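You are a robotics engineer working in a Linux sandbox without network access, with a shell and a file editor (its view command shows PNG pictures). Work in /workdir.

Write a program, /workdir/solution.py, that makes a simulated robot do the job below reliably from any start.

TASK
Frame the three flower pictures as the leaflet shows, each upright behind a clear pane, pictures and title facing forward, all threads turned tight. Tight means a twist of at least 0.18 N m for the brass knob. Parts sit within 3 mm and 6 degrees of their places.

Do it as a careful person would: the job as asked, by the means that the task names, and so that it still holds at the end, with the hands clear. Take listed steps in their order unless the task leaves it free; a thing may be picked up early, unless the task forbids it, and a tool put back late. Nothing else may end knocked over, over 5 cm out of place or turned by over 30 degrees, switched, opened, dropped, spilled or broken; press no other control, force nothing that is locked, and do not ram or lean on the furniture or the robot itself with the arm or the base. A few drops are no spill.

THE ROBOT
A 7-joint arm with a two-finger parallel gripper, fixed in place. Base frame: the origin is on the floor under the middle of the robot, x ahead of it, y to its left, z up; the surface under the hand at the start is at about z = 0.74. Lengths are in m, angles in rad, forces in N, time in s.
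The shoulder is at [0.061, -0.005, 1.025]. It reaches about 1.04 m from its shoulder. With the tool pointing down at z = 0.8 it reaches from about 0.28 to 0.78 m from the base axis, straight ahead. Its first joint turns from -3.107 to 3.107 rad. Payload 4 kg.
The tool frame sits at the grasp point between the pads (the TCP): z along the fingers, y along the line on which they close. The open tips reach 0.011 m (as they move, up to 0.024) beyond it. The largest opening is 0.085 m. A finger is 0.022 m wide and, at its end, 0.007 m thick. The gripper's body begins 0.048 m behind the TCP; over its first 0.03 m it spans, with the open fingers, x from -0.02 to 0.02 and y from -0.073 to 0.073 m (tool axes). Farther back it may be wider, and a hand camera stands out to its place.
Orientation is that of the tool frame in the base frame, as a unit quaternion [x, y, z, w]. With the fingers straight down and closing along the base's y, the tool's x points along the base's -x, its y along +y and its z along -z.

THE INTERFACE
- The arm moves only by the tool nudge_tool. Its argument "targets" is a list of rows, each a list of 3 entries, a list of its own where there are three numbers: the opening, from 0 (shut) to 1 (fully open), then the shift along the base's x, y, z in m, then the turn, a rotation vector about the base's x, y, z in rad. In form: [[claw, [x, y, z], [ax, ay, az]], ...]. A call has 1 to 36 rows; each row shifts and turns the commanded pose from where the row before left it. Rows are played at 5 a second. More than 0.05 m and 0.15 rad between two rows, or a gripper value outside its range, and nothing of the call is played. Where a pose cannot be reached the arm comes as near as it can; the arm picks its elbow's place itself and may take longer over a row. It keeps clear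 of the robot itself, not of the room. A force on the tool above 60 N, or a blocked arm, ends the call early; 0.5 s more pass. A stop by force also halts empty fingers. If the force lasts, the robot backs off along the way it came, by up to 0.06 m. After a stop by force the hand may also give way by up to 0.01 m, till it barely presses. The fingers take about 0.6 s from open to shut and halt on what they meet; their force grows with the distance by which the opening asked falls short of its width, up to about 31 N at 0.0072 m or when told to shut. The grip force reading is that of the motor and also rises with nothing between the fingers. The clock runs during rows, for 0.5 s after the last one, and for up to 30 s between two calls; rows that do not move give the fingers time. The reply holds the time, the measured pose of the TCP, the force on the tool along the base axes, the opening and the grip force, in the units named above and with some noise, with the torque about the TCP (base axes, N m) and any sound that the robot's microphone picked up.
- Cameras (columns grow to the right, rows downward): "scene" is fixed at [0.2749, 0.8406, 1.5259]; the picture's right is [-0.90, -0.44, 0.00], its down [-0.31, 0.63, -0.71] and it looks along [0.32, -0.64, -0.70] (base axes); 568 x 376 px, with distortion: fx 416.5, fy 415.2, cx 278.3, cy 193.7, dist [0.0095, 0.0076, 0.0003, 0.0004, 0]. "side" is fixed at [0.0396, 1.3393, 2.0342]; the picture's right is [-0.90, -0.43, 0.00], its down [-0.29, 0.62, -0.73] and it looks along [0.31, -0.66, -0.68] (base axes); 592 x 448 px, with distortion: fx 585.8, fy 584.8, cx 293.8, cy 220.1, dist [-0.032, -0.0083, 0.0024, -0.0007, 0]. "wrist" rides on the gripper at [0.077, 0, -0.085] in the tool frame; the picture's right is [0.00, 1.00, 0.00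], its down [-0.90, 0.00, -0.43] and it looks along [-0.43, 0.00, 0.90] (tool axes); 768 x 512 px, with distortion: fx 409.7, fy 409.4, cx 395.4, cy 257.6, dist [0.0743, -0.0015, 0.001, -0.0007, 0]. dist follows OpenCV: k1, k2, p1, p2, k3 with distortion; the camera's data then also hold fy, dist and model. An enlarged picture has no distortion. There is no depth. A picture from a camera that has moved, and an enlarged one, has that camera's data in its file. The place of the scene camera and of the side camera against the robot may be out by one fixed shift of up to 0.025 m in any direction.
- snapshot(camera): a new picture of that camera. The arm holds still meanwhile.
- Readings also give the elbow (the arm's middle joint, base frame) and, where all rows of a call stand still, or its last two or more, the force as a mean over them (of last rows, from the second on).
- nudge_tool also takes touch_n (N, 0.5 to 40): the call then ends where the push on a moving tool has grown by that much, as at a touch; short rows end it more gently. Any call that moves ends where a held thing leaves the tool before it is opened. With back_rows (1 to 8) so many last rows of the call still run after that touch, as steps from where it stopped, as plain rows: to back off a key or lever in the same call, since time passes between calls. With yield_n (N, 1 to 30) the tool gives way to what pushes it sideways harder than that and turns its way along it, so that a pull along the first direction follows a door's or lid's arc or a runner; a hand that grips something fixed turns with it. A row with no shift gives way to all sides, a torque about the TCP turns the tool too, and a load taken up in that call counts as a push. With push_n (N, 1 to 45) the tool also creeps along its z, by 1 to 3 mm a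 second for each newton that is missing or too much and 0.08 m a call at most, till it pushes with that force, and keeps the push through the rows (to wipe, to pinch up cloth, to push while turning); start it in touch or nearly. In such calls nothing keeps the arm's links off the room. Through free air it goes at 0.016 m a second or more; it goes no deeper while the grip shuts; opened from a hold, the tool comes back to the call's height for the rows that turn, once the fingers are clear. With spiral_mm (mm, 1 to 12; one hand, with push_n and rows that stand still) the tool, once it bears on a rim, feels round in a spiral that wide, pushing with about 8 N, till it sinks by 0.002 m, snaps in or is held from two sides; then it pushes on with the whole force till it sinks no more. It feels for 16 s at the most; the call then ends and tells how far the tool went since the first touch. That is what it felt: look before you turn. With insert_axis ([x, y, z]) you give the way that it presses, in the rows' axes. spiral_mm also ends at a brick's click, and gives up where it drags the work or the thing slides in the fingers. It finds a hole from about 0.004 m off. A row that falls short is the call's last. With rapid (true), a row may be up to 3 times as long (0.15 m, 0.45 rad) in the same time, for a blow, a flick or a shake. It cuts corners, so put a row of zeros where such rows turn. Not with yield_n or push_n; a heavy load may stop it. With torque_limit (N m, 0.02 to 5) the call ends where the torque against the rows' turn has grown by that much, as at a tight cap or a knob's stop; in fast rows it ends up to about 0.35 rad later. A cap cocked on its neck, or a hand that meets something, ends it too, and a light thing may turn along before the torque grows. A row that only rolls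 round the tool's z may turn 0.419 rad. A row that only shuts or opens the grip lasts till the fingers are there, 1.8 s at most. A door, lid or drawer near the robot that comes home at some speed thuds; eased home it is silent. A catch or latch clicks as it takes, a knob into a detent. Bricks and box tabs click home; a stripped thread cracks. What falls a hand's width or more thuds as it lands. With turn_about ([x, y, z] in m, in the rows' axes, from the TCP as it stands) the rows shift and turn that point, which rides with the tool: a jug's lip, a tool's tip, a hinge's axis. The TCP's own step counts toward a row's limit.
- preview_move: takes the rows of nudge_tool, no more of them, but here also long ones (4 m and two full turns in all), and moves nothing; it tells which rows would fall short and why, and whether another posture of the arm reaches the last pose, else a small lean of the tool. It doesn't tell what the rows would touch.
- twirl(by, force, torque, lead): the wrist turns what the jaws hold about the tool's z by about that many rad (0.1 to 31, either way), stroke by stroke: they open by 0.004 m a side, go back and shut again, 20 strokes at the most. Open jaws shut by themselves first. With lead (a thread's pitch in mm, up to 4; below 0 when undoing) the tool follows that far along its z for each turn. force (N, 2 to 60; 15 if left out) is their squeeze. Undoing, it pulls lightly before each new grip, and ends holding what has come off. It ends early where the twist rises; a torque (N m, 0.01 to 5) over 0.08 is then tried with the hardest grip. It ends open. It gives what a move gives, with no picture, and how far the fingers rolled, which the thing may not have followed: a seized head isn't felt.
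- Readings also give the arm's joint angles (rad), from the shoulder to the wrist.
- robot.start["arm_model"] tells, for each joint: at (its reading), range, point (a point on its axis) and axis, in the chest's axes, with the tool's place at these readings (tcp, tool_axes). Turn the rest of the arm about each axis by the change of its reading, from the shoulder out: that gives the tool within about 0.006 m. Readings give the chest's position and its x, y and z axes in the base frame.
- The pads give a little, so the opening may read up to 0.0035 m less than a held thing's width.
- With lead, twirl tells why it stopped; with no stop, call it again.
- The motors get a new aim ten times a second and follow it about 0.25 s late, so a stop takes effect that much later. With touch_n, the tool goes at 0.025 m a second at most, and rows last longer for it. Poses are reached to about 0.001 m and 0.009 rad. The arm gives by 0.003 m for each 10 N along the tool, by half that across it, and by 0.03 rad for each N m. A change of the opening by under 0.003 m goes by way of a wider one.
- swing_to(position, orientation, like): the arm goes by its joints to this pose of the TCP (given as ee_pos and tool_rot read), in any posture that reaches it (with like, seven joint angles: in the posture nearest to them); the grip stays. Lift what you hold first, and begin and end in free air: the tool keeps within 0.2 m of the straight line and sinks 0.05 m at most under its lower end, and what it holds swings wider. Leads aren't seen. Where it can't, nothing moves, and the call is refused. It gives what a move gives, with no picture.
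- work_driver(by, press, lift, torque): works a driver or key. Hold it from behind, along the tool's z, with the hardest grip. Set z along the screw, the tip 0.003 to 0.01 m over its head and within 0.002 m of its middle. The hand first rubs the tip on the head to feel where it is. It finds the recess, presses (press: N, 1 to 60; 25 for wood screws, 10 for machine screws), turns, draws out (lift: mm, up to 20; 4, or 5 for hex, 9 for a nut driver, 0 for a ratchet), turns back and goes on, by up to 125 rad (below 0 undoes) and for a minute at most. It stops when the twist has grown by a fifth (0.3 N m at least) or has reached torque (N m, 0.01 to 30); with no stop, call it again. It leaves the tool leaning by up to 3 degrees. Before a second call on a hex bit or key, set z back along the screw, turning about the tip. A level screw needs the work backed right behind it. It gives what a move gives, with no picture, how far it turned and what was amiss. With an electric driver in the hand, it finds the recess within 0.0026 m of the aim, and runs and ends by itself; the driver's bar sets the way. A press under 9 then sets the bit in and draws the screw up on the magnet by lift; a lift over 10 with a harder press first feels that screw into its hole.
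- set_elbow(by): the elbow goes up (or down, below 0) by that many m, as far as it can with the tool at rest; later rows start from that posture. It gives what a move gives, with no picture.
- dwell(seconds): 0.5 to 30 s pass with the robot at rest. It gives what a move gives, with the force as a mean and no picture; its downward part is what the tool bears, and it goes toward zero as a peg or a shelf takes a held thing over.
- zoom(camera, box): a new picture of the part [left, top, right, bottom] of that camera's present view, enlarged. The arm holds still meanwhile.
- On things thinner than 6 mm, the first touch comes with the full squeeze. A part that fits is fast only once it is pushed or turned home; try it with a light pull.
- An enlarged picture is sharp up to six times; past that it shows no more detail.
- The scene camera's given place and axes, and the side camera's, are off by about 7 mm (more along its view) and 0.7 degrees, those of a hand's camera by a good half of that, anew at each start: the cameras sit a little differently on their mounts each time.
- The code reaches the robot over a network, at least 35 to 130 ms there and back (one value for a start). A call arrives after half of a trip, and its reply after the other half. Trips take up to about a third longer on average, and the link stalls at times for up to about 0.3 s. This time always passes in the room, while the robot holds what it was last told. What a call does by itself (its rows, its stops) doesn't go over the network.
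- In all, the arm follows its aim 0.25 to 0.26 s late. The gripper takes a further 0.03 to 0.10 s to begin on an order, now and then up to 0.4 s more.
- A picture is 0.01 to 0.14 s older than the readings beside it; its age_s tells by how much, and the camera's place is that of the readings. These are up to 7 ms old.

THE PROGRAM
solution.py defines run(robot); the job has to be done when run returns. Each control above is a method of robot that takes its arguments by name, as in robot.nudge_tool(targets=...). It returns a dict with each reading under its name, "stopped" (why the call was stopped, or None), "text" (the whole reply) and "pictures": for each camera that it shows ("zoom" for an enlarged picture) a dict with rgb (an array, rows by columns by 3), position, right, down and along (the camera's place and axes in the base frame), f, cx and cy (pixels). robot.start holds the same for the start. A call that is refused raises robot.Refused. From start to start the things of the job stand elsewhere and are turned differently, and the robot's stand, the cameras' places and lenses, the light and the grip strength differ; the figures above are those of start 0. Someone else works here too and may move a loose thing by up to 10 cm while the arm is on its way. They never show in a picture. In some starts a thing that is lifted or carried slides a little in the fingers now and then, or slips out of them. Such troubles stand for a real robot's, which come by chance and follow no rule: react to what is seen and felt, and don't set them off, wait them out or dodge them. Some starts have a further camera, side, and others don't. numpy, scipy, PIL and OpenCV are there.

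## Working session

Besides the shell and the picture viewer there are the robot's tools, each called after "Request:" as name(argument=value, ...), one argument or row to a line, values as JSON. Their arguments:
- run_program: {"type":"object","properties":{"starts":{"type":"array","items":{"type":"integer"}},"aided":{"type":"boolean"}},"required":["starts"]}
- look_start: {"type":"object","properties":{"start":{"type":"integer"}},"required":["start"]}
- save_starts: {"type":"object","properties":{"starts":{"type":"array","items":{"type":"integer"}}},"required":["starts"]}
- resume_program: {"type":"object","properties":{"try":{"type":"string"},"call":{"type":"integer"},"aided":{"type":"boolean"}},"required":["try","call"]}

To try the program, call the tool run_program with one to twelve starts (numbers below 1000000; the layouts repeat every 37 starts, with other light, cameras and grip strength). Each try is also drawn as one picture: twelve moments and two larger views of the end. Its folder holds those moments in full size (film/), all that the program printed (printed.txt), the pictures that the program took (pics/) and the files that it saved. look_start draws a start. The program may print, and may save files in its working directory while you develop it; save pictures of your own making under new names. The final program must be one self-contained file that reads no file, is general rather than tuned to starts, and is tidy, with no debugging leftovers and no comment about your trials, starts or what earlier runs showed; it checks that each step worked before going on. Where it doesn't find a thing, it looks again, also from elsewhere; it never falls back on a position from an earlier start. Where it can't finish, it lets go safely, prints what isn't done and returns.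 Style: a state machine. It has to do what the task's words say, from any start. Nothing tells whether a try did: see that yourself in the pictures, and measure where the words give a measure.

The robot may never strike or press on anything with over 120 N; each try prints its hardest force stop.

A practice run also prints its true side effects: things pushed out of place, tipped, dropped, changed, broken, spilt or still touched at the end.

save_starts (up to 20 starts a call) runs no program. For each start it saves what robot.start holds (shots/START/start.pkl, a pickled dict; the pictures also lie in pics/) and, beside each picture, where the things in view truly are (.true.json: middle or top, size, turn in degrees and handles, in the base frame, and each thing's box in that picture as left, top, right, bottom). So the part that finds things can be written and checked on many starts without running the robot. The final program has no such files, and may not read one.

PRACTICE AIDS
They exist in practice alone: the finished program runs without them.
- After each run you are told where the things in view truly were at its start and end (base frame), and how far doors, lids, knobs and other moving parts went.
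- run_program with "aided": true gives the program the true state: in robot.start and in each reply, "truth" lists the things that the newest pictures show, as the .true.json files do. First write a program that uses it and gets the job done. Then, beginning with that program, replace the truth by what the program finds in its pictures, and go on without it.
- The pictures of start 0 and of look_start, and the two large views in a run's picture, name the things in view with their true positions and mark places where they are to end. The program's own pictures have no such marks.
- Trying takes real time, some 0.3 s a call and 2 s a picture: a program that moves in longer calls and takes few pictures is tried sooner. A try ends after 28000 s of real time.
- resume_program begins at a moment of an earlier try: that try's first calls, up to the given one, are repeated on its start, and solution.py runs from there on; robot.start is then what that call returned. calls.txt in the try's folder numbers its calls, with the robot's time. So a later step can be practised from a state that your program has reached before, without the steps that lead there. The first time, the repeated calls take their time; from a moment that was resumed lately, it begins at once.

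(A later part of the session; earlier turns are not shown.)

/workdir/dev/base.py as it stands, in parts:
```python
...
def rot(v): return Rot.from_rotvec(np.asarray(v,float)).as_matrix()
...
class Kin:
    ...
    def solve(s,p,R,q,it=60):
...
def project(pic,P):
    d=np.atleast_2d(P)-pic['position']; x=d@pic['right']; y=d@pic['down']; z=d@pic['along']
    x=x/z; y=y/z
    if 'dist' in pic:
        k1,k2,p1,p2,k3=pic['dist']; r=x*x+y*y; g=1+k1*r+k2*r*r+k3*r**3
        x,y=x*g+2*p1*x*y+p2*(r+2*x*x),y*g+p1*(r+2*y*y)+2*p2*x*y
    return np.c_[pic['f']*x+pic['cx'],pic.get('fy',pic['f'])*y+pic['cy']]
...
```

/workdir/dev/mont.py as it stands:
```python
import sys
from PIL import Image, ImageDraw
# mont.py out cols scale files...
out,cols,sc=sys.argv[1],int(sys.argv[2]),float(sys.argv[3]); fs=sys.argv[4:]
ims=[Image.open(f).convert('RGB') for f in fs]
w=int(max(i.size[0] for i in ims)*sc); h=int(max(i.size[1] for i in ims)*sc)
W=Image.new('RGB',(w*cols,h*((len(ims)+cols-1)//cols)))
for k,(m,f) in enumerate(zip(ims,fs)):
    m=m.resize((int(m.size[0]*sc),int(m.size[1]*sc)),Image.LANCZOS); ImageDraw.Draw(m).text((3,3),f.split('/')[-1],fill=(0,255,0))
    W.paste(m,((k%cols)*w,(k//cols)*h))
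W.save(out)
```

Request:
run_program(
  starts=[0],
)

```text
start 0: the program ran to its end; ended at 108 s after 87 calls; force stops 0; side effects: none; picture: runs/005_start0/film.png
truly, at the start (base frame, m): grooved post middle [0.512, 0.07, 0.766], turned -90.0 degrees; grooved post middle [0.512, 0.015, 0.766], turned -90.0 degrees; grooved post middle [0.512, -0.04, 0.766], turned -90.0 degrees; grooved post middle [0.512, -0.095, 0.766], turned -90.0 degrees; fern picture middle [0.595, 0.615, 0.808], turned -90.0 degrees; acrylic pane middle [0.625, -0.015, 0.808], turned -90.0 degrees; rose picture middle [0.485, 0.545, 0.808], turned -90.0 degrees; acrylic pane middle [0.68, -0.015, 0.808], turned -90.0 degrees; poppy picture middle [0.705, 0.535, 0.808], turned -90.0 degrees; acrylic pane middle [0.735, -0.015, 0.808], turned -90.0 degrees; top rail middle [0.56, 0.275, 0.759], turned -90.0 degrees; title plate middle [0.485, 0.375, 0.763], turned -90.0 degrees; brass knob middle [0.423, 0.187, 0.755], turned -68.0 degrees; brass knob middle [0.784, 0.13, 0.755], turned -32.0 degrees
truly, at the end (base frame, m): grooved post middle [0.512, 0.07, 0.766], turned -90.0 degrees; grooved post middle [0.512, 0.015, 0.766], turned -90.0 degrees; grooved post middle [0.512, -0.04, 0.766], turned -90.0 degrees; grooved post middle [0.512, -0.095, 0.766], turned -90.0 degrees; fern picture middle [0.595, 0.615, 0.808], turned -90.0 degrees; acrylic pane middle [0.625, -0.015, 0.808], turned -90.0 degrees; rose picture middle [0.485, 0.545, 0.808], turned -90.0 degrees; acrylic pane middle [0.68, -0.015, 0.808], turned -90.0 degrees; poppy picture middle [0.705, 0.535, 0.808], turned -90.0 degrees; acrylic pane middle [0.735, -0.015, 0.808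], turned -90.0 degrees; top rail middle [0.56, 0.275, 0.759], turned -90.0 degrees; title plate middle [0.485, 0.375, 0.763], turned -90.0 degrees; brass knob middle [0.423, 0.187, 0.755], turned -68.0 degrees; brass knob middle [0.784, 0.13, 0.755], turned -32.0 degrees; frame foot middle [0.657, 0.275, 0.831], turned -90.0 degrees; framing board middle [0.605, 0.275, 0.753], turned -90.0 degrees
.517] None None
e t 52.8 p [0.56   0.2746 0.8913] err mm [ 0.  -0.4  1.3] rerr [-0.002  0.004 -0.004] F [0.7, -0.3, -0.2] T [0.0, 0.01, 0.0] op 0.0852 0.1 q [0.487, 0.749, -0.026, 1.257, 0.019, 1.14, -0.517] None None
f t 58.5 p [0.6192 0.2746 0.9601] err mm [-0.8 -0.4  0.1] rerr [-0.0028 -0.0012  0.0035] F [0.5, 0.3, -0.1] T [-0.01, 0.02, 0.02] op 0.0852 0.1 q [0.646, 0.567, 0.124, 1.463, 0.236, 0.752, -0.691] None None
g t 64.0 p [0.62   0.13   0.9611] err mm [0.  0.  1.1] rerr [-0.0035 -0.0012 -0.0028] F [0.2, -0.4, 0.0] T [0.01, 0.02, 0.04] op 0.0852 0.0 q [0.342, 0.442, 0.068, 1.677, 0.169, 0.611, -0.407] None None
h t 72.0 p [0.5599 0.2003 0.9808] err mm [-0.1  0.3  0.8] rerr [-0.0015 -0.0055 -0.0044] F [1.1, -0.7, 0.1] T [-0.05, 0.03, 0.03] op 0.0852 0.0 q [0.67, 0.62, 0.532, 1.265, -0.307, 1.332, -2.25] None None
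SHORT time: 74.3 | ee_pos: [0.5402, 0.4013, 0.9558] | tool_rot: [-0.498, 0.867, -0.002, 0.002] | wrist_force: [-0.1, -0.5, 0.1] | mean force: [-0.24, 0.57, 0.43] | torque: [-0.02, -0.01, 0.02] | opening: 0.0852 | grasp_force: 0.1 | joint angles: [0.883, 0.86, 0.496, 0.876, -0.367, 1.473, -2.609] | elbow: [0.2682, 0.2446, 1
i t 77.9 p [0.5396 0.3991 0.9604] err mm [-0.4 -0.9  0.4] rerr [-0.0015 -0.0055 -0.0044] F [-0.4, 0.6, -0.3] T [-0.01, 0.02, -0.02] op 0.0852 0.1 q [0.881, 0.853, 0.496, 0.874, -0.365, 1.48, -2.608] None None
want [ 0.38  0.56 -0.    1.24  0.    1.34  1.19]
swing t 90.0 p [0.5502 0.2003 0.9998] err mm [ 0.2  0.3 -0.2] rerr [ 0.0028  0.0057 -0.0028] F [-0.3, 0.4, -0.4] T [0.01, -0.02, 0.03] op 0.0852 0.0 q [0.377, 0.564, -0.012, 1.237, 0.003, 1.346, 1.182] None None
j t 93.6 p [0.5499 0.2    1.0001] err mm [-0.1  0.   0.1] rerr [0.     0.     0.0028] F [0.0, -0.3, 0.2] T [0.01, -0.02, -0.02] op 0.0852 0.1 q [0.377, 0.56, -0.014, 1.243, 0.007, 1.34, 1.185] None None
k t 99.3 p [0.619  0.0591 0.9409] err mm [-1.  -0.9  0.9] rerr [ 0.      0.     -0.0057] F [-0.5, -0.4, 0.5] T [-0.02, 0.0, 0.02] op 0.0852 0.1 q [0.113, 0.681, 0.019, 1.22, -0.014, 1.241, 1.473] None None
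want [ 0.5   0.44 -0.19  1.71  0.72  0.41  2.26]
swing t 102.8 p [0.6    0.33   1.0003] err mm [0.  0.  0.3] rerr [ 0.0017 -0.0022  0.0001] F [-0.1, 0.4, 0.9] T [0.0, 0.0, 0.01] op 0.0852 0.1 q [0.494, 0.442, -0.204, 1.709, 0.747, 0.415, 2.239] None None
l t 107.7 p [0.5999 0.3303 0.9193] err mm [-0.1  0.3 -0.7] rerr [ 0.0024 -0.0021 -0.0018] F [-1.0, -0.4, 0.1] T [-0.02, -0.01, 0.0] op 0.0852 0.0 q [0.707, 0.553, 0.099, 1.824, 0.974, 0.162, 1.927] None None
```

```bash
cd /workdir && cp runs/005_start0/S.pkl dev/S5.pkl; python3 dev/mont.py pics/m.png 3 0.7 $(ls runs/005_start0/pics/*zoom.png)
```

```text
(no output)
```

View /workdir/pics/m.png

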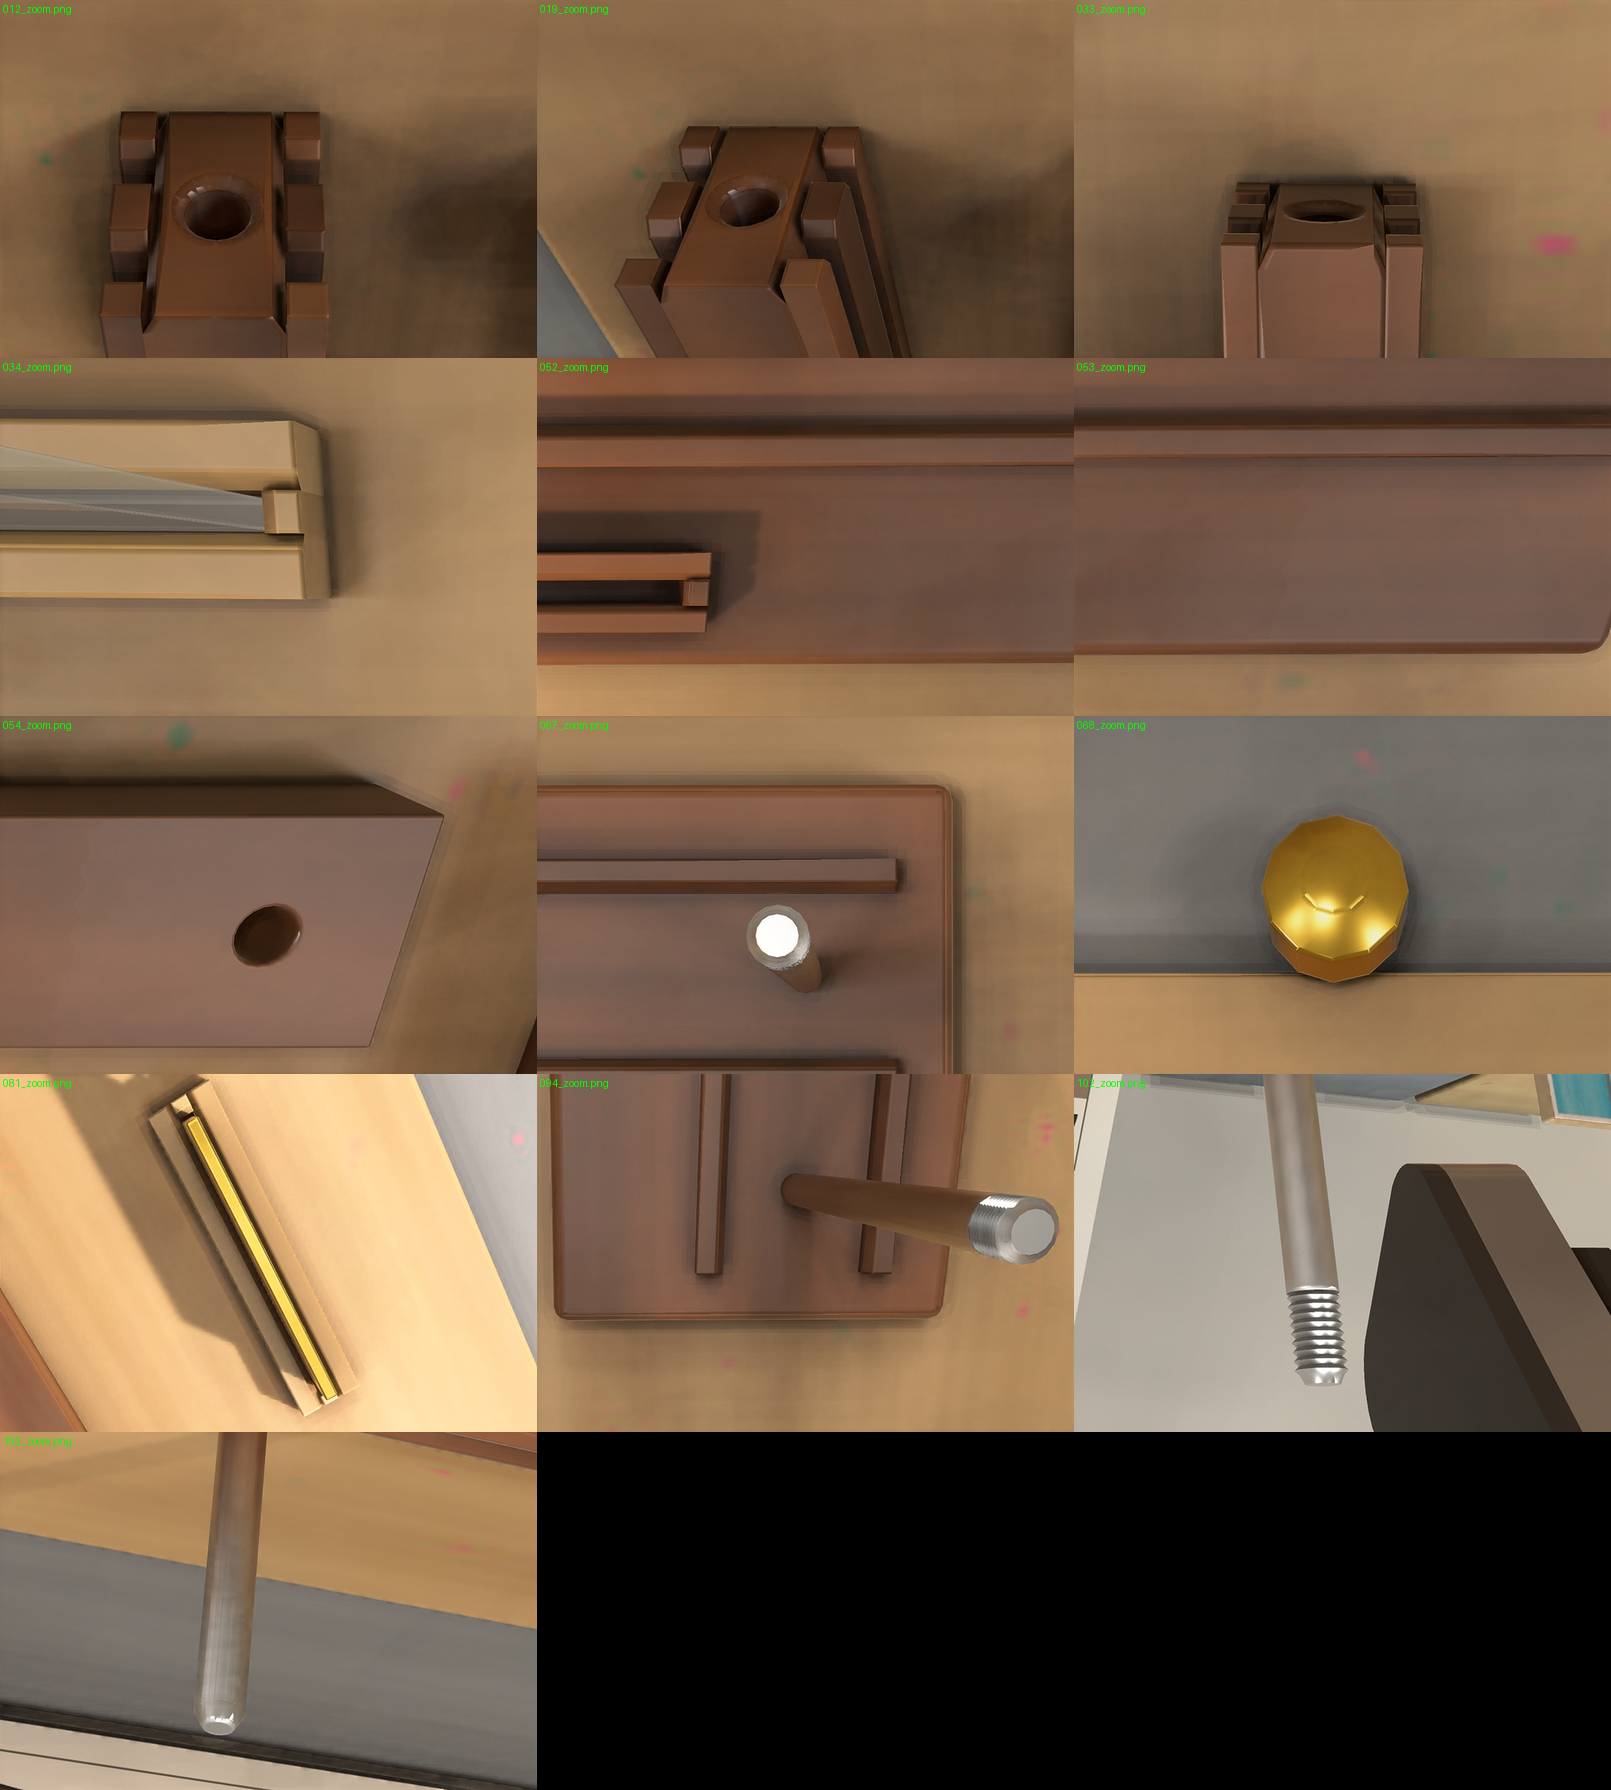

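```bash
cd /workdir
cat > t1.py <<'EOF'
import pickle,numpy as np
from scipy.spatial.transform import Rotation as Rot
np.set_printoptions(precision=4,suppress=True,linewidth=200)
for s in range(0,20,2):
    st=pickle.load(open(f'shots/{s}/start.pkl','rb')); w=st['pictures']['wrist']
    R=Rot.from_quat(st['tool_rot']).as_matrix()
    print(s,R.T@(w['position']-st['ee_pos']),R.T@w['right'],R.T@w['along'],w['f'],w['cx'],w['cy'],w['dist'],st['pictures']['scene']['f'])
S=pickle.load(open('dev/S5.pkl','rb'))
print({k:v for k,v in S['a0'].items() if k!='rgb'}); print({k:v for k,v in S['a'].items() if k!='rgb'})
EOF
python3 t1.py; grep -n SHORT runs/005_start0/printed.txt | cut -c1-100;  python3 dev/mont.py pics/m.png 3 0.6 $(ls runs/005_start0/pics/*wrist.png | tail -9)
```

```text
0 [ 0.0776 -0.0013 -0.0849] [-0.0013  1.      0.0007] [-0.4309 -0.0012  0.9024] 409.7 395.4 257.6 [ 0.0743 -0.0015  0.001  -0.0007  0.    ] 416.5
2 [ 0.0779  0.     -0.0844] [0.0005 1.     0.0011] [-0.4305 -0.0008  0.9025] 409.7 395.4 257.6 [ 0.0743 -0.0015  0.001  -0.0007  0.    ] 381.2
4 [ 0.0757  0.0003 -0.0846] [-0.0009  1.      0.0002] [-0.432  -0.0006  0.9018] 409.7 395.4 257.6 [ 0.0743 -0.0015  0.001  -0.0007  0.    ] 453.8
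6 [ 0.0767  0.0018 -0.0845] [0.0021 1.     0.0009] [-0.4312 -0.      0.9023] 409.7 395.4 257.6 [ 0.0743 -0.0015  0.001  -0.0007  0.    ] 438.4
8 [ 0.0782 -0.001  -0.0848] [-0.0009  1.      0.0005] [-0.4289 -0.0009  0.9034] 409.7 395.4 257.6 [ 0.0743 -0.0015  0.001  -0.0007  0.    ] 387.9
10 [ 0.0763 -0.0012 -0.0845] [-0.0002  1.     -0.0004] [-0.4307  0.0002  0.9025] 409.7 395.4 257.6 [ 0.0743 -0.0015  0.001  -0.0007  0.    ] 418.7
12 [ 0.0763  0.0006 -0.0845] [ 0.0004  1.     -0.0014] [-0.4304  0.0015  0.9026] 409.7 395.4 257.6 [ 0.0743 -0.0015  0.001  -0.0007  0.    ] 394.1
14 [ 0.0781  0.0003 -0.0848] [ 0.0015  1.     -0.0014] [-0.4305  0.002   0.9026] 409.7 395.4 257.6 [ 0.0743 -0.0015  0.001  -0.0007  0.    ] 513.3
16 [ 0.0768  0.0009 -0.0847] [ 0.0009  1.     -0.0004] [-0.4316  0.0007  0.9021] 409.7 395.4 257.6 [ 0.0743 -0.0015  0.001  -0.0007  0.    ] 513.3
18 [ 0.075   0.0005 -0.0846] [0.0003 1.     0.0004] [-0.428  -0.0002  0.9039] 409.7 395.4 257.6 [ 0.0743 -0.0015  0.001  -0.0007  0.    ] 513.3
{'position': array([ 0.3644, -0.0968,  0.849 ]), 'right': array([ 0.0011,  1.    , -0.0017]), 'down': array([0.6385, 0.0006, 0.7696]), 'along': array([ 0.7696, -0.0019, -0.6385]), 'f': 1662.9, 'cx': 357.3, 'cy': 339.1, 'age_s': 0.03}
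{'position': array([ 0.3644, -0.0968,  0.849 ]), 'right': array([ 0.0011,  1.    , -0.0017]), 'down': array([0.6385, 0.0006, 0.7696]), 'along': array([ 0.7696, -0.0019, -0.6385]), 'f': 409.7, 'cx': 395.4, 'cy': 257.6, 'fy': 409.4, 'dist': array([ 0.0743, -0.0015,  0.001 , -0.0007,  0.    ]), 'model': 'radial', 'age_s': 0.03}
11:SHORT time: 74.3 | ee_pos: [0.5402, 0.4013, 0.9558] | tool_rot: [-0.498, 0.867, -0.002, 0.002] | 
```

View /workdir/pics/m.png

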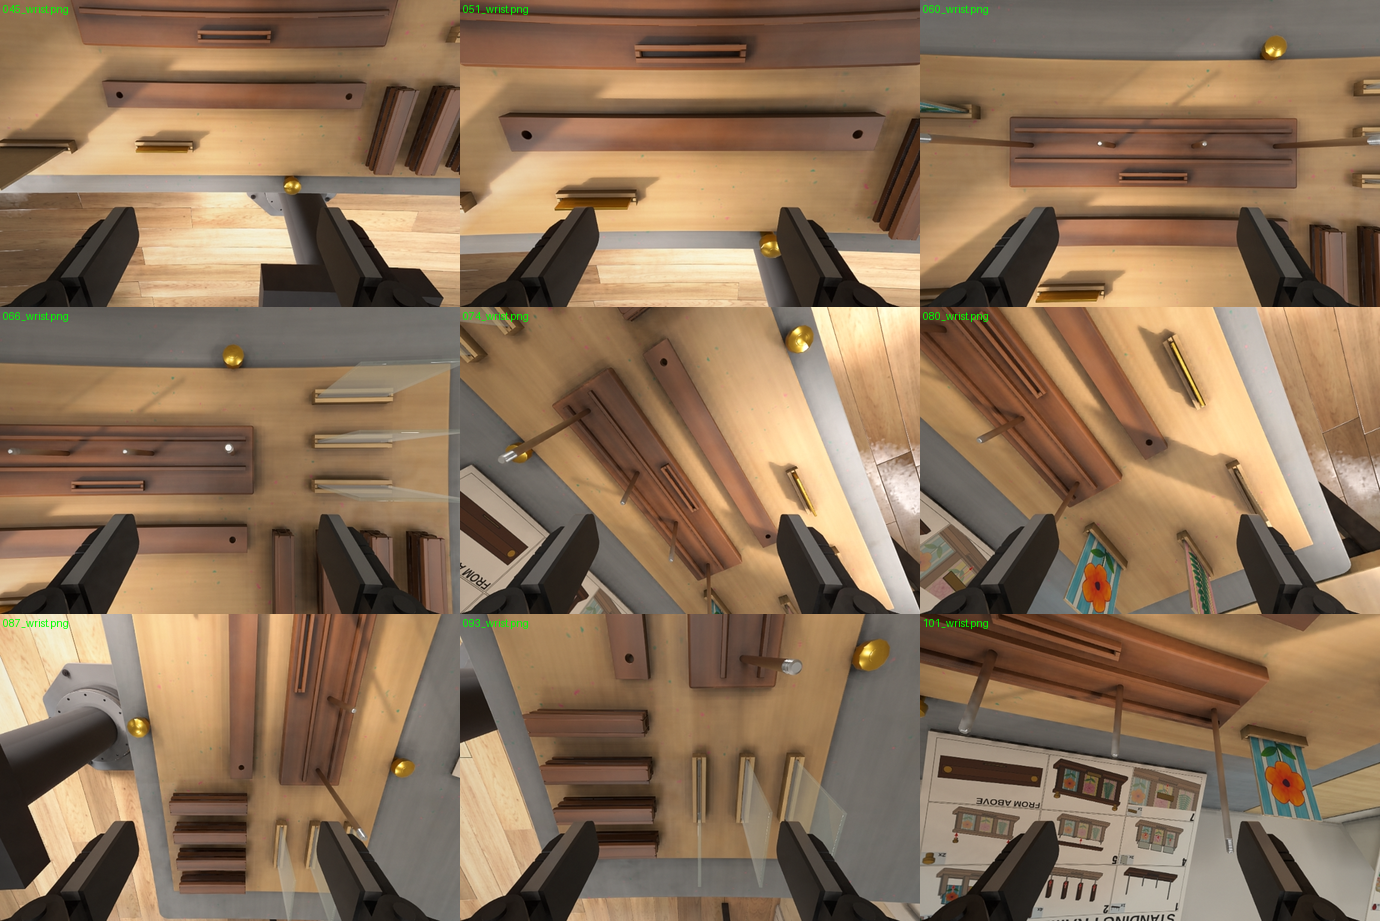

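```bash
cd /workdir && cat > t1.py <<'EOF'
import pickle,numpy as np,cv2
from PIL import Image
W=Image.new('RGB',(1500,4*240))
for s in range(20):
    st=pickle.load(open(f'shots/{s}/start.pkl','rb')); im=st['pictures']['wrist']['rgb']
    c=np.hstack([im[320:440,170:245],im[320:440,515:590]]).copy()
    c=cv2.resize(c,None,fx=2,fy=2,interpolation=cv2.INTER_CUBIC)
    cv2.line(c,(0,51),(300,51),(0,255,0),1); cv2.line(c,(125,0),(125,240),(0,255,0),1); cv2.line(c,(177,0),(177,240),(0,255,0),1)
    W.paste(Image.fromarray(c),((s%5)*300,(s//5)*240))
W.save('pics/m.png')
EOF
python3 t1.py
```

```text
(no output)
```

View /workdir/pics/m.png

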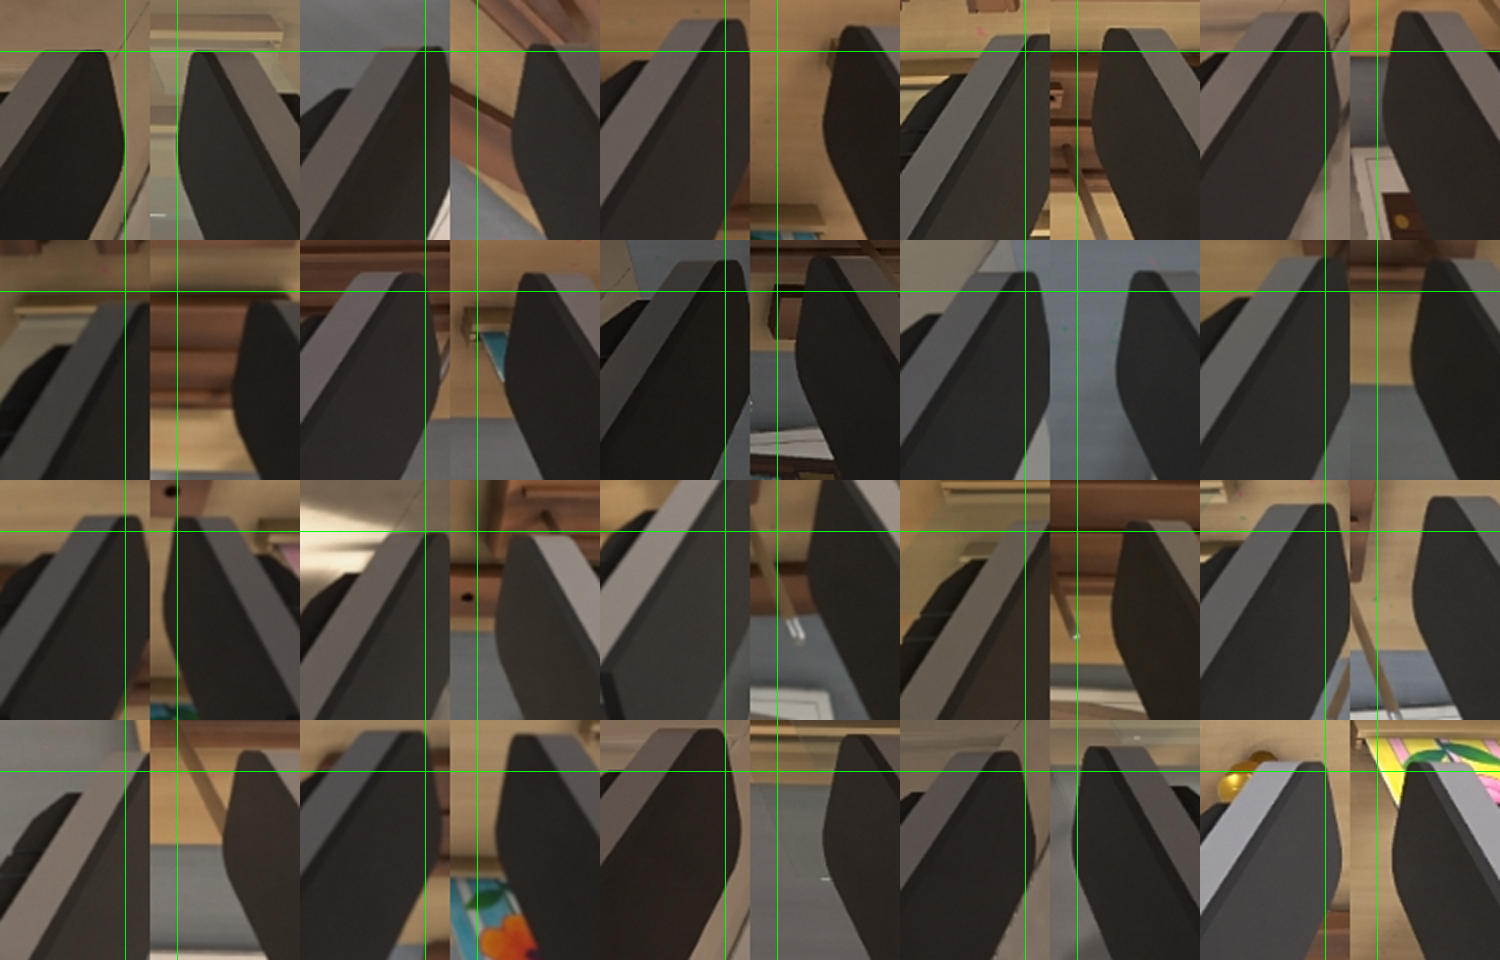

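```bash
cd /workdir && cat > dev/geo.py <<'EOF'
"""dev: bundle fit of mount + dimensions on saved pictures of start 0"""
import sys; sys.path.insert(0,'dev')
from base import *
import itertools
from scipy.ndimage import map_coordinates
np.set_printoptions(precision=4,suppress=True,linewidth=200)
def cam(pic,m):
    R=np.column_stack([pic['right'],pic['down'],pic['along']])
    d=dict(pic); d['position']=pic['position']+R@m[:3]; R=R@rot(m[3:6]); d['right'],d['down'],d['along']=R.T
    if len(m)>6:
        d['f']=pic['f']*(1+m[6]); d['fy']=pic.get('fy',pic['f'])*(1+m[6])
    return d
def seg(a,b,step=0.004,trim=0.002):
    a=np.array(a,float);b=np.array(b,float);L=np.linalg.norm(b-a); n=max(2,int(round(round(L,2)/step)))
    t=(b-a)/L; return a+np.linspace(trim,L-trim,n)[:,None]*t, np.tile(t,(n,1))
def boxedges(c,s,step=0.004,top_only=False):
    c=np.array(c,float); h=np.array(s)/2; out=[]
    for ax in range(3):
        o=[i for i in range(3) if i!=ax]
        for s1,s2 in itertools.product((-1,1),(-1,1)):
            p=np.zeros(3); p[o[0]]=s1*h[o[0]]; p[o[1]]=s2*h[o[1]]; e=np.zeros(3); e[ax]=h[ax]
            if top_only and (ax==2 or p[2]<0): continue
            out.append(seg(c+p-e,c+p+e,step))
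    return out
def hidden(eye,P,boxes):
    h=np.zeros(len(P),bool); d=P-eye
    for c,s in boxes:
        lo=np.array(c)-np.array(s)/2+3e-4; hi=np.array(c)+np.array(s)/2-3e-4
        with np.errstate(all='ignore'):
            t1=(lo-eye)/d; t2=(hi-eye)/d
        tn=np.minimum(t1,t2).max(1); tf=np.maximum(t1,t2).min(1)
        h|=(tn<tf)&(tn<1)&(tf>0)
    return h
def search(img,x,n,L):
    s=np.arange(-L-1,L+1.01,0.5); t=np.c_[-n[:,1],n[:,0]]
    prof=0
    for k in (-2,-1,0,1,2):
        q=(x[:,None]+s[None,:,None]*n[:,None]+k*t[:,None]).astype(np.float32)
        prof=prof+cv2.remap(img,q[...,0],q[...,1],cv2.INTER_LINEAR,borderMode=cv2.BORDER_REPLICATE)/5
    g=np.linalg.norm(prof[:,2:]-prof[:,:-2],axis=2); s=s[1:-1]
    pk=(g[:,1:-1]>=g[:,2:])&(g[:,1:-1]>g[:,:-2]); sc=pk*g[:,1:-1]*np.exp(-0.5*(s[1:-1]/(0.7*L))**2)
    i=sc.argmax(1)+1; r=np.arange(len(x)); a,b,c=g[r,i-1],g[r,i],g[r,i+1]
    return s[i]+0.25*(a-c)/np.minimum(a-2*b+c,-1e-6), b*(sc.max(1)>0)
def prep(pic): 
    if 'img' not in pic: pic['img']=cv2.GaussianBlur(np.log(pic['rgb'].astype(np.float32)+15),(0,0),0.7)
    return pic['img']
def fingers(pic,x):
    if 'dist' not in pic: return np.zeros(len(x),bool)
    return (x[:,1]>335)&((x[:,0]<240)|(x[:,0]>520))
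def fit(model,x0,sig,pics,spans,nm=7,show=True):
    x=np.array(x0,float); sig=np.array(sig,float); free=np.nonzero(sig>0)[0]
    for span in spans:
        E,boxes=model(x[nm:]); P=np.vstack([e[0] for e in E]); T=np.vstack([e[1] for e in E]); obs=[]
        for k,pic in pics.items():
            c=cam(pic,x[:nm]); z=(P-c['position'])@c['along']; H,W=pic['rgb'].shape[:2]
            u=project(c,P); ok=(z>0.03)&(u[:,0]>6)&(u[:,0]<W-6)&(u[:,1]>6)&(u[:,1]<H-6)&~hidden(c['position'],P,boxes)&~fingers(pic,u)
            ok&=z>0.55*np.linalg.norm(P-c['position'],axis=1)
            i=np.nonzero(ok)[0]
            if len(i)<3: continue
            t=project(c,P[i]+1e-4*T[i])-u[i]; t/=np.linalg.norm(t,axis=1)[:,None]; n=np.c_[t[:,1],-t[:,0]]
            L=max(2,span*pic['f']/np.median(z[i])); d,g=search(prep(pic),u[i],n,L); m=g>0.02
            obs.append((k,pic,i[m],u[i][m]+d[m,None]*n[m],n[m],(z[i]/pic['f'])[m]))
        def res(x):
            E,_=model(x[nm:]); P=np.vstack([e[0] for e in E])
            return np.concatenate([np.sum((project(cam(p,x[:nm]),P[i])-u)*n,1)*s for k,p,i,u,n,s in obs])
        r=res(x); J=np.array([(res(x+1e-6*np.eye(len(x))[j])-r)/1e-6 for j in free]).T; dx=np.zeros(len(free))
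        for it in range(8):
            w=1/(1+((r+J@dx)/(span/4))**2)/0.0005**2
            A=J.T@(J*w[:,None])+np.diag(1/sig[free]**2); dx=-np.linalg.solve(A,J.T@(w*r)+(x-x0)[free]/sig[free]**2)
        x[free]+=dx; r=res(x)
    if show:
        o=0
        for k,p,i,u,n,s in obs: print(k,len(i),'%.2f'%(np.median(np.abs(r[o:o+len(i)]))*1e3),end=' | '); o+=len(i)
        print()
    return x
def overlay(pic,m,E,boxes,sc=1):
    c=cam(pic,m); P=np.vstack([e[0] for e in E]); P=P[~hidden(c['position'],P,boxes)&((P-c['position'])@c['along']>0.03)]
    im=cv2.resize(pic['rgb'],None,fx=sc,fy=sc,interpolation=cv2.INTER_CUBIC)
    for u in project(c,P):
        if np.all(np.abs(u)<5000): cv2.circle(im,tuple(np.round(((u+.5)*sc-.5)*16).astype(int)),14,(0,255,0),-1,cv2.LINE_AA,4)
    return im
def rectify(pic,m,o,ax,ay,w,h,res=0.0001,grid=0.002):
    c=cam(pic,m); xs=np.arange(-w/2,w/2,res); ys=np.arange(-h/2,h/2,res); X,Y=np.meshgrid(xs,ys)
    P=np.array(o)+X.reshape(-1,1)*np.array(ax)+Y.reshape(-1,1)*np.array(ay); u=project(c,P).astype(np.float32).reshape(*X.shape,2)
    im=cv2.remap(pic['rgb'],u[...,0],u[...,1],cv2.INTER_CUBIC); im=np.clip((im/255.)**0.7*255*1.1,0,255).astype(np.uint8)
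    for k in range(-int(w/2/grid),int(w/2/grid)+1):
        for j in range(-int(h/2/grid),int(h/2/grid)+1):
            cv2.circle(im,(int(round((k*grid+w/2)/res)),int(round((j*grid+h/2)/res))),1,(255,255,0) if k%5==0 and j%5==0 else (0,255,255) if k==0 or j==0 else (0,255,0),-1)
    return im
def save(f,im): cv2.imwrite(f,im[...,::-1])
EOF
cat > t2.py <<'EOF'
import sys; sys.path.insert(0,'dev')
from geo import *
S=pickle.load(open('dev/S5.pkl','rb'))
def model(p):
    E=[];B=[]; sh=p[:3]
    def add(c,s,**k): E.extend(boxedges(np.array(c)+sh,s,**k)); B.append((np.array(c)+sh,s))
    add([0.56,0.275,0.759],[0.032,0.324,0.014],top_only=True)
    add([0.605,0.275,0.746],[0.34,0.82,0.012],top_only=True,step=0.01)
    for y in (0.07,0.015,-0.04,-0.095): add([0.512,y,0.766],[0.114,0.022,0.028],top_only=True)
    add([0.657,0.275,0.752+p[3]/2],[0.084,0.34,p[3]],top_only=True)
    return E,B
pics={k:v for k,v in S.items() if len(k)==1}
x=fit(model,[0]*7+[0,0,0,0.02],[.005]*3+[.01]*3+[0]+[0,0,0,0.005],pics,[.008,.006,.004,.002,.001,.001]); print(x)
x=fit(model,x,[.005]*3+[.01]*3+[0]+[.005,.005,.005,0.005],pics,[.001,.001,.0007]); print(x)
x2=fit(model,x,[.005]*3+[.01]*3+[0.01]+[.005,.005,.005,0.005],pics,[.001,.001,.0007]); print(x2)
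np.save('dev/m0.npy',x[:7])
E,B=model(x[7:])
save('pics/m.png',np.vstack([np.hstack([overlay(S[k],x[:7],E,B) for k in ks]) for ks in (['g','k'],['a0','e2'])]))
EOF
python3 t2.py
```

```text
a 164 0.33 | b 213 0.36 | c 110 0.64 | d 462 0.32 | e 279 0.22 | f 361 0.35 | g 352 0.37 | h 427 0.61 | i 262 0.53 | j 545 0.48 | k 358 0.30 | l 164 0.60 | 
[ 0.0068 -0.0037  0.0023  0.0021 -0.01   -0.0034  0.      0.      0.      0.      0.0168]
a 156 0.28 | b 209 0.19 | c 240 0.17 | d 462 0.31 | e 283 0.28 | f 364 0.38 | g 352 0.36 | h 446 0.40 | i 289 0.35 | j 566 0.31 | k 365 0.36 | l 189 0.35 | 
[ 0.0052 -0.0033  0.0024  0.0012 -0.005  -0.0029  0.     -0.0006 -0.0012 -0.0003  0.0181]
a 159 0.26 | b 211 0.16 | c 241 0.17 | d 463 0.30 | e 283 0.32 | f 365 0.36 | g 353 0.37 | h 443 0.48 | i 287 0.33 | j 558 0.35 | k 365 0.34 | l 195 0.21 | 
[ 0.0051 -0.0029  0.0038  0.0026 -0.0051 -0.0031 -0.0059 -0.0007 -0.0013 -0.0004  0.0187]
```

View /workdir/pics/m.png

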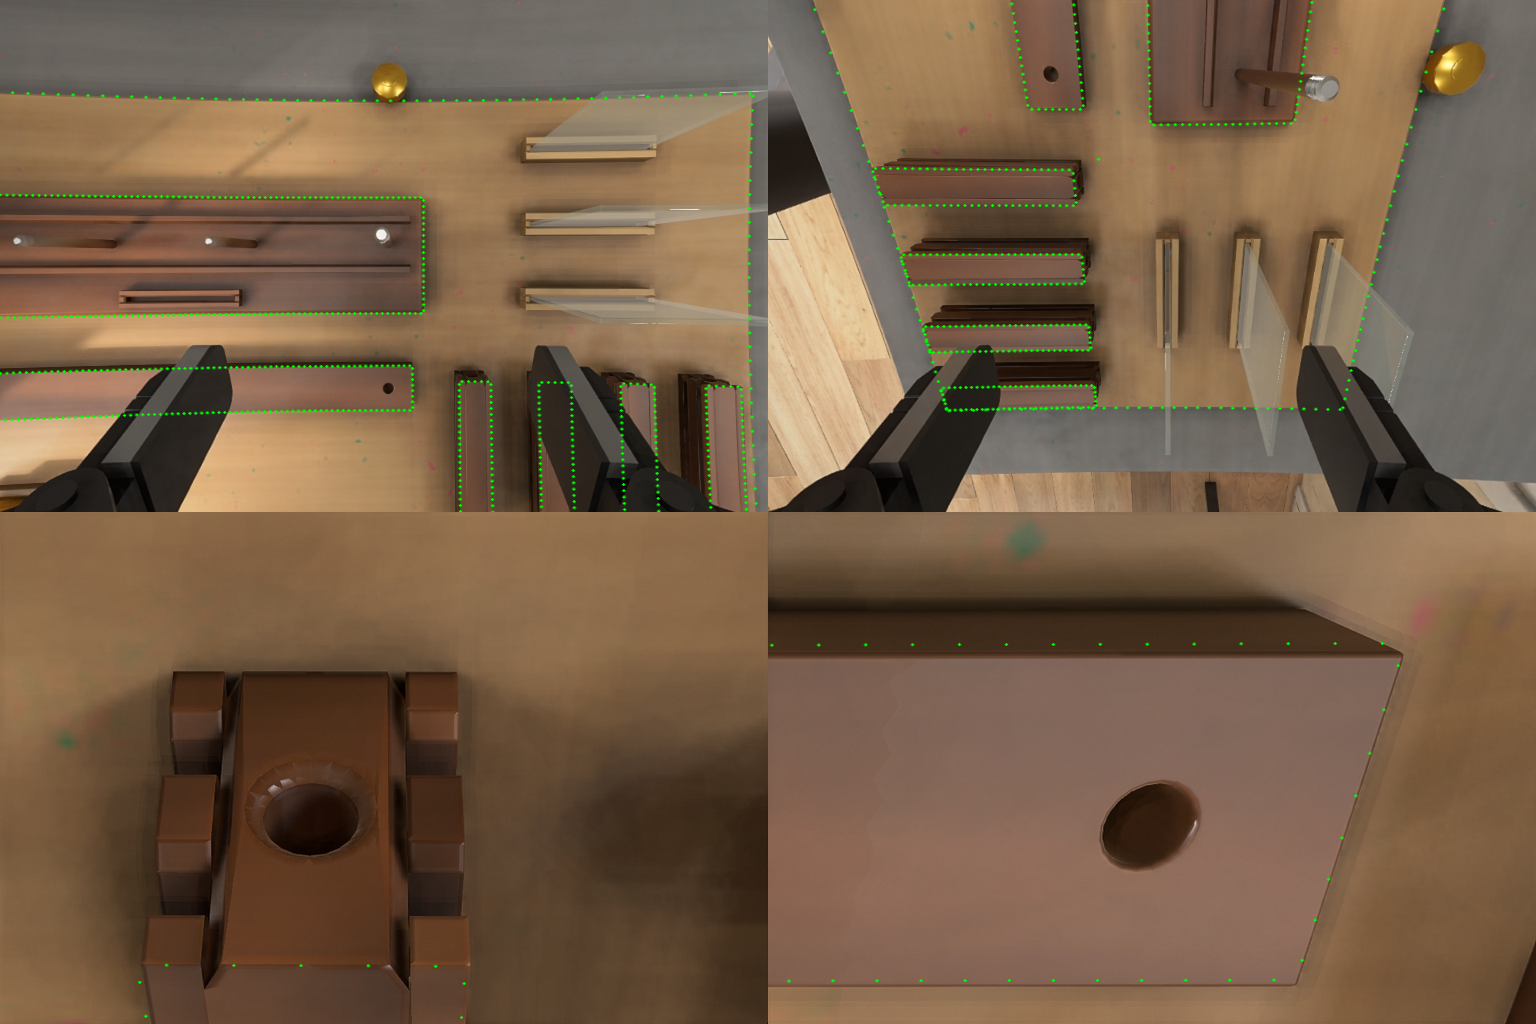

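```bash
cd /workdir && cat > t2.py <<'EOF'
import sys; sys.path.insert(0,'dev')
from geo import *
S=pickle.load(open('dev/S5.pkl','rb'))
names='sx sy sz footh footw footl railw raill postw postl boardw boardl railz postz'.split()
def model(p):
    E=[];B=[]; sh=p[:3]
    def add(c,s,ds=(0,0,0),**k):
        e=boxedges([0,0,0],s,**k); f=1+np.array(ds)/s
        E.extend([(P*f+c+sh,T) for P,T in e]); B.append((np.array(c)+sh,np.array(s)*f))
    add([0.56,0.275,0.759+p[12]],[0.032,0.324,0.014],(p[6],p[7],0),top_only=True)
    add([0.605,0.275,0.746],[0.34,0.82,0.012],(p[10],p[11],0),top_only=True,step=0.01)
    for y in (0.07,0.015,-0.04,-0.095): add([0.512,y,0.766+p[13]],[0.114,0.022,0.028],(p[9],p[8],0),top_only=True)
    add([0.657,0.275,0.752+0.009+p[3]],[0.084,0.34,0.018],(p[4],p[5],0),top_only=True)
    return E,B
pics={k:v for k,v in S.items() if len(k)==1 or k in('a0','b0','c0','e2','k0','g0','e0','e1')}
x=np.r_[np.load('dev/m0.npy'),-.0006,-.001,0,np.zeros(11)]
for fs in (0,0.01):
  for i in range(3):
    x=fit(model,x,[.005]*3+[.01]*3+[fs]+[.005]*3+[.002]*11,pics,[.002,.0015,.001,.001,.0007],show=i==2); print(x[:7],dict(zip(names,np.round(x[7:]*1e3,2).tolist())))
  if fs==0: np.save('dev/m0.npy',x[:7])
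EOF
python3 t2.py
```

```text
[ 0.0049 -0.0027  0.0019  0.0017 -0.0044 -0.0033  0.    ] {'sx': -0.99, 'sy': -1.23, 'sz': 0.43, 'footh': 1.62, 'footw': -0.91, 'footl': -2.3, 'railw': -0.56, 'raill': -1.3, 'postw': 0.06, 'postl': -0.59, 'boardw': -1.66, 'boardl': -1.57, 'railz': 0.76, 'postz': 0.13}
[ 0.0049 -0.0027  0.0019  0.0017 -0.0044 -0.0033  0.    ] {'sx': -1.0, 'sy': -1.23, 'sz': 0.46, 'footh': 1.67, 'footw': -0.94, 'footl': -2.34, 'railw': -0.56, 'raill': -1.32, 'postw': 0.06, 'postl': -0.6, 'boardw': -1.69, 'boardl': -1.63, 'railz': 0.74, 'postz': 0.11}
a 165 0.14 | a0 9 0.10 | b 215 0.19 | b0 14 0.10 | c 241 0.19 | c0 11 0.10 | d 462 0.12 | e 283 0.09 | e0 22 0.19 | e1 23 0.18 | e2 33 0.27 | f 365 0.13 | g 351 0.12 | g0 30 0.16 | h 445 0.30 | i 287 0.18 | j 570 0.18 | k 366 0.18 | k0 39 0.06 | l 198 0.40 | 
[ 0.0049 -0.0027  0.0019  0.0017 -0.0044 -0.0033  0.    ] {'sx': -1.0, 'sy': -1.23, 'sz': 0.46, 'footh': 1.67, 'footw': -0.94, 'footl': -2.36, 'railw': -0.56, 'raill': -1.32, 'postw': 0.06, 'postl': -0.59, 'boardw': -1.68, 'boardl': -1.61, 'railz': 0.74, 'postz': 0.12}
[ 0.0049 -0.0028  0.0014  0.0012 -0.0045 -0.0033  0.0019] {'sx': -1.01, 'sy': -1.22, 'sz': 0.62, 'footh': 1.46, 'footw': -0.95, 'footl': -2.33, 'railw': -0.55, 'raill': -1.35, 'postw': 0.05, 'postl': -0.56, 'boardw': -1.97, 'boardl': -1.95, 'railz': 0.54, 'postz': -0.05}
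[ 0.0049 -0.0028  0.0013  0.001  -0.0045 -0.0033  0.0024] {'sx': -1.02, 'sy': -1.23, 'sz': 0.79, 'footh': 1.31, 'footw': -0.97, 'footl': -2.33, 'railw': -0.55, 'raill': -1.38, 'postw': 0.04, 'postl': -0.55, 'boardw': -2.19, 'boardl': -2.31, 'railz': 0.36, 'postz': -0.2}
a 170 0.23 | a0 9 0.11 | b 216 0.23 | b0 14 0.17 | c 241 0.16 | c0 11 0.09 | d 461 0.11 | e 283 0.07 | e0 22 0.10 | e1 23 0.10 | e2 33 0.23 | f 365 0.13 | g 351 0.13 | g0 30 0.20 | h 443 0.28 | i 288 0.14 | j 571 0.18 | k 365 0.19 | k0 39 0.08 | l 197 0.39 | 
[ 0.0049 -0.0029  0.0012  0.0008 -0.0046 -0.0033  0.0029] {'sx': -1.03, 'sy': -1.23, 'sz': 0.91, 'footh': 1.21, 'footw': -0.98, 'footl': -2.33, 'railw': -0.55, 'raill': -1.4, 'postw': 0.03, 'postl': -0.54, 'boardw': -2.35, 'boardl': -2.54, 'railz': 0.24, 'postz': -0.31}
```

```bash
cd /workdir && cat > t3.py <<'EOF'
import sys; sys.path.insert(0,'dev')
from geo import *
S=pickle.load(open('dev/S5.pkl','rb'))
def model(p):
    E=[];B=[]
    def add(c,s,ds=(0,0,0),**k):
        e=boxedges([0,0,0],s,**k); f=1+np.array(ds)/s
        E.extend([(P*f+c,T) for P,T in e]); B.append((np.array(c),np.array(s)*f))
    add([0.56,0.275,0.759],[0.032,0.324,0.014],top_only=True)
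    add([0.605,0.275,0.746],[0.34,0.82,0.012],(-.0006,-.0006,0),top_only=True,step=0.01)
    for y in (0.07,0.015,-0.04,-0.095): add([0.512,y,0.766],[0.114,0.022,0.028],top_only=True)
    add([0.657,0.275,0.752+0.009+0.001],[0.084,0.34,0.018],(-.0006,-.001,0),top_only=True)
    return E,B
m0=np.load('dev/m0.npy')
for k in 'abcdefghijkl':
    x=fit(model,m0,[.005]*3+[.01]*3+[0],{k:S[k]},[.003,.002,.0015,.001,.001,.0007,.0007],show=True)
    p=S[k]; R=np.column_stack([p['right'],p['down'],p['along']])
    print('   ',np.round(x[:6]*1e3,1),'world d',np.round(R@(x[:3]-m0[:3])*1e3,1),np.round(R@(x[3:6]-m0[3:6])*1e3,1),p['position'],p['along'])
EOF
python3 t3.py
```

```text
a 161 0.12 | 
    [  7.   -2.5   3.    1.  -12.   -8.7] world d [ 1.   2.1 -0.6] [-9.  -0.7 -2.4] [ 0.3644 -0.0968  0.849 ] [ 0.7696 -0.0019 -0.6385]
b 216 0.10 | 
    [  7.1  -2.6   2.9   2.1 -10.   -5.6] world d [ 0.8  2.2 -0.6] [-5.3  0.4 -2.9] [ 0.3842 -0.0616  0.8496] [ 0.7694 -0.0026 -0.6388]
c 241 0.12 | 
    [ 4.1 -4.9  1.7 -3.7 -5.9 -4.3] world d [ 2.1  0.8 -0.8] [1.8 5.3 0.2] [ 0.6162 -0.0947  0.9639] [-0.4367 -0.0043 -0.8996]
d 462 0.13 | 
    [ 4.9 -4.2  1.3 -0.7 -7.5 -3.7] world d [ 1.7  0.  -0.2] [ 3.   2.4 -1.1] [0.626  0.2748 1.0843] [-0.433  -0.0039 -0.9015]
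e 283 0.18 | 
    [ 4.  -4.8  1.8 -2.9 -6.1 -4.1] world d [ 2.   0.8 -0.8] [ 1.9  4.6 -0.1] [0.6362 0.2735 0.9756] [-0.4326  0.0002 -0.9016]
f 365 0.09 | 
    [ 4.7 -0.8  2.  11.  -8.1 -3. ] world d [-1.9  0.2 -0.1] [ 3.8 -9.3 -0.3] [0.652  0.2738 1.0696] [-0.0056 -0.0037 -1.    ]
g 352 0.13 | 
    [ 5.1 -0.8  2.  10.9 -7.7 -3.4] world d [-1.8 -0.2 -0.1] [ 3.3 -9.2  0.1] [0.6532 0.1293 1.07  ] [-0.0074 -0.0056 -1.    ]
h 445 0.19 | 
    [ 6.1 -3.3  2.7 -2.5 -7.7 -6.2] world d [-1.2  0.4 -1. ] [ 1.4 -5.8  1.2] [0.5199 0.1328 1.0654] [ 0.2225  0.3698 -0.9021]
i 288 0.15 | 
    [ 3.9 -1.2  2.4  2.6 -1.2 -2.7] world d [1.6 0.9 0.2] [0.8 3.2 0.8] [0.4999 0.3321 1.0448] [ 0.2228  0.3695 -0.9021]
j 569 0.20 | 
    [ 5.2 -3.7  1.7  2.3 -3.2 -1.5] world d [ 0.3  1.1 -0.3] [ 0.7 -1.8 -1.2] [0.549  0.2762 1.0846] [ 0.0017 -0.4306 -0.9026]
k 366 0.23 | 
    [ 6.  -3.1  1.4  4.7 -4.8 -2.6] world d [1.1 0.5 0.2] [ 3.1  0.  -0.8] [0.6187 0.1351 1.0255] [-0.0023 -0.4305 -0.9026]
l 195 0.07 | 
    [ 6.6 -1.1 -0.2  3.8 -9.3 -2.6] world d [-1.7  1.2  2.2] [-2.   1.5 -4.8] [0.4925 0.2908 0.9347] [ 0.8566  0.3089 -0.4133]
```

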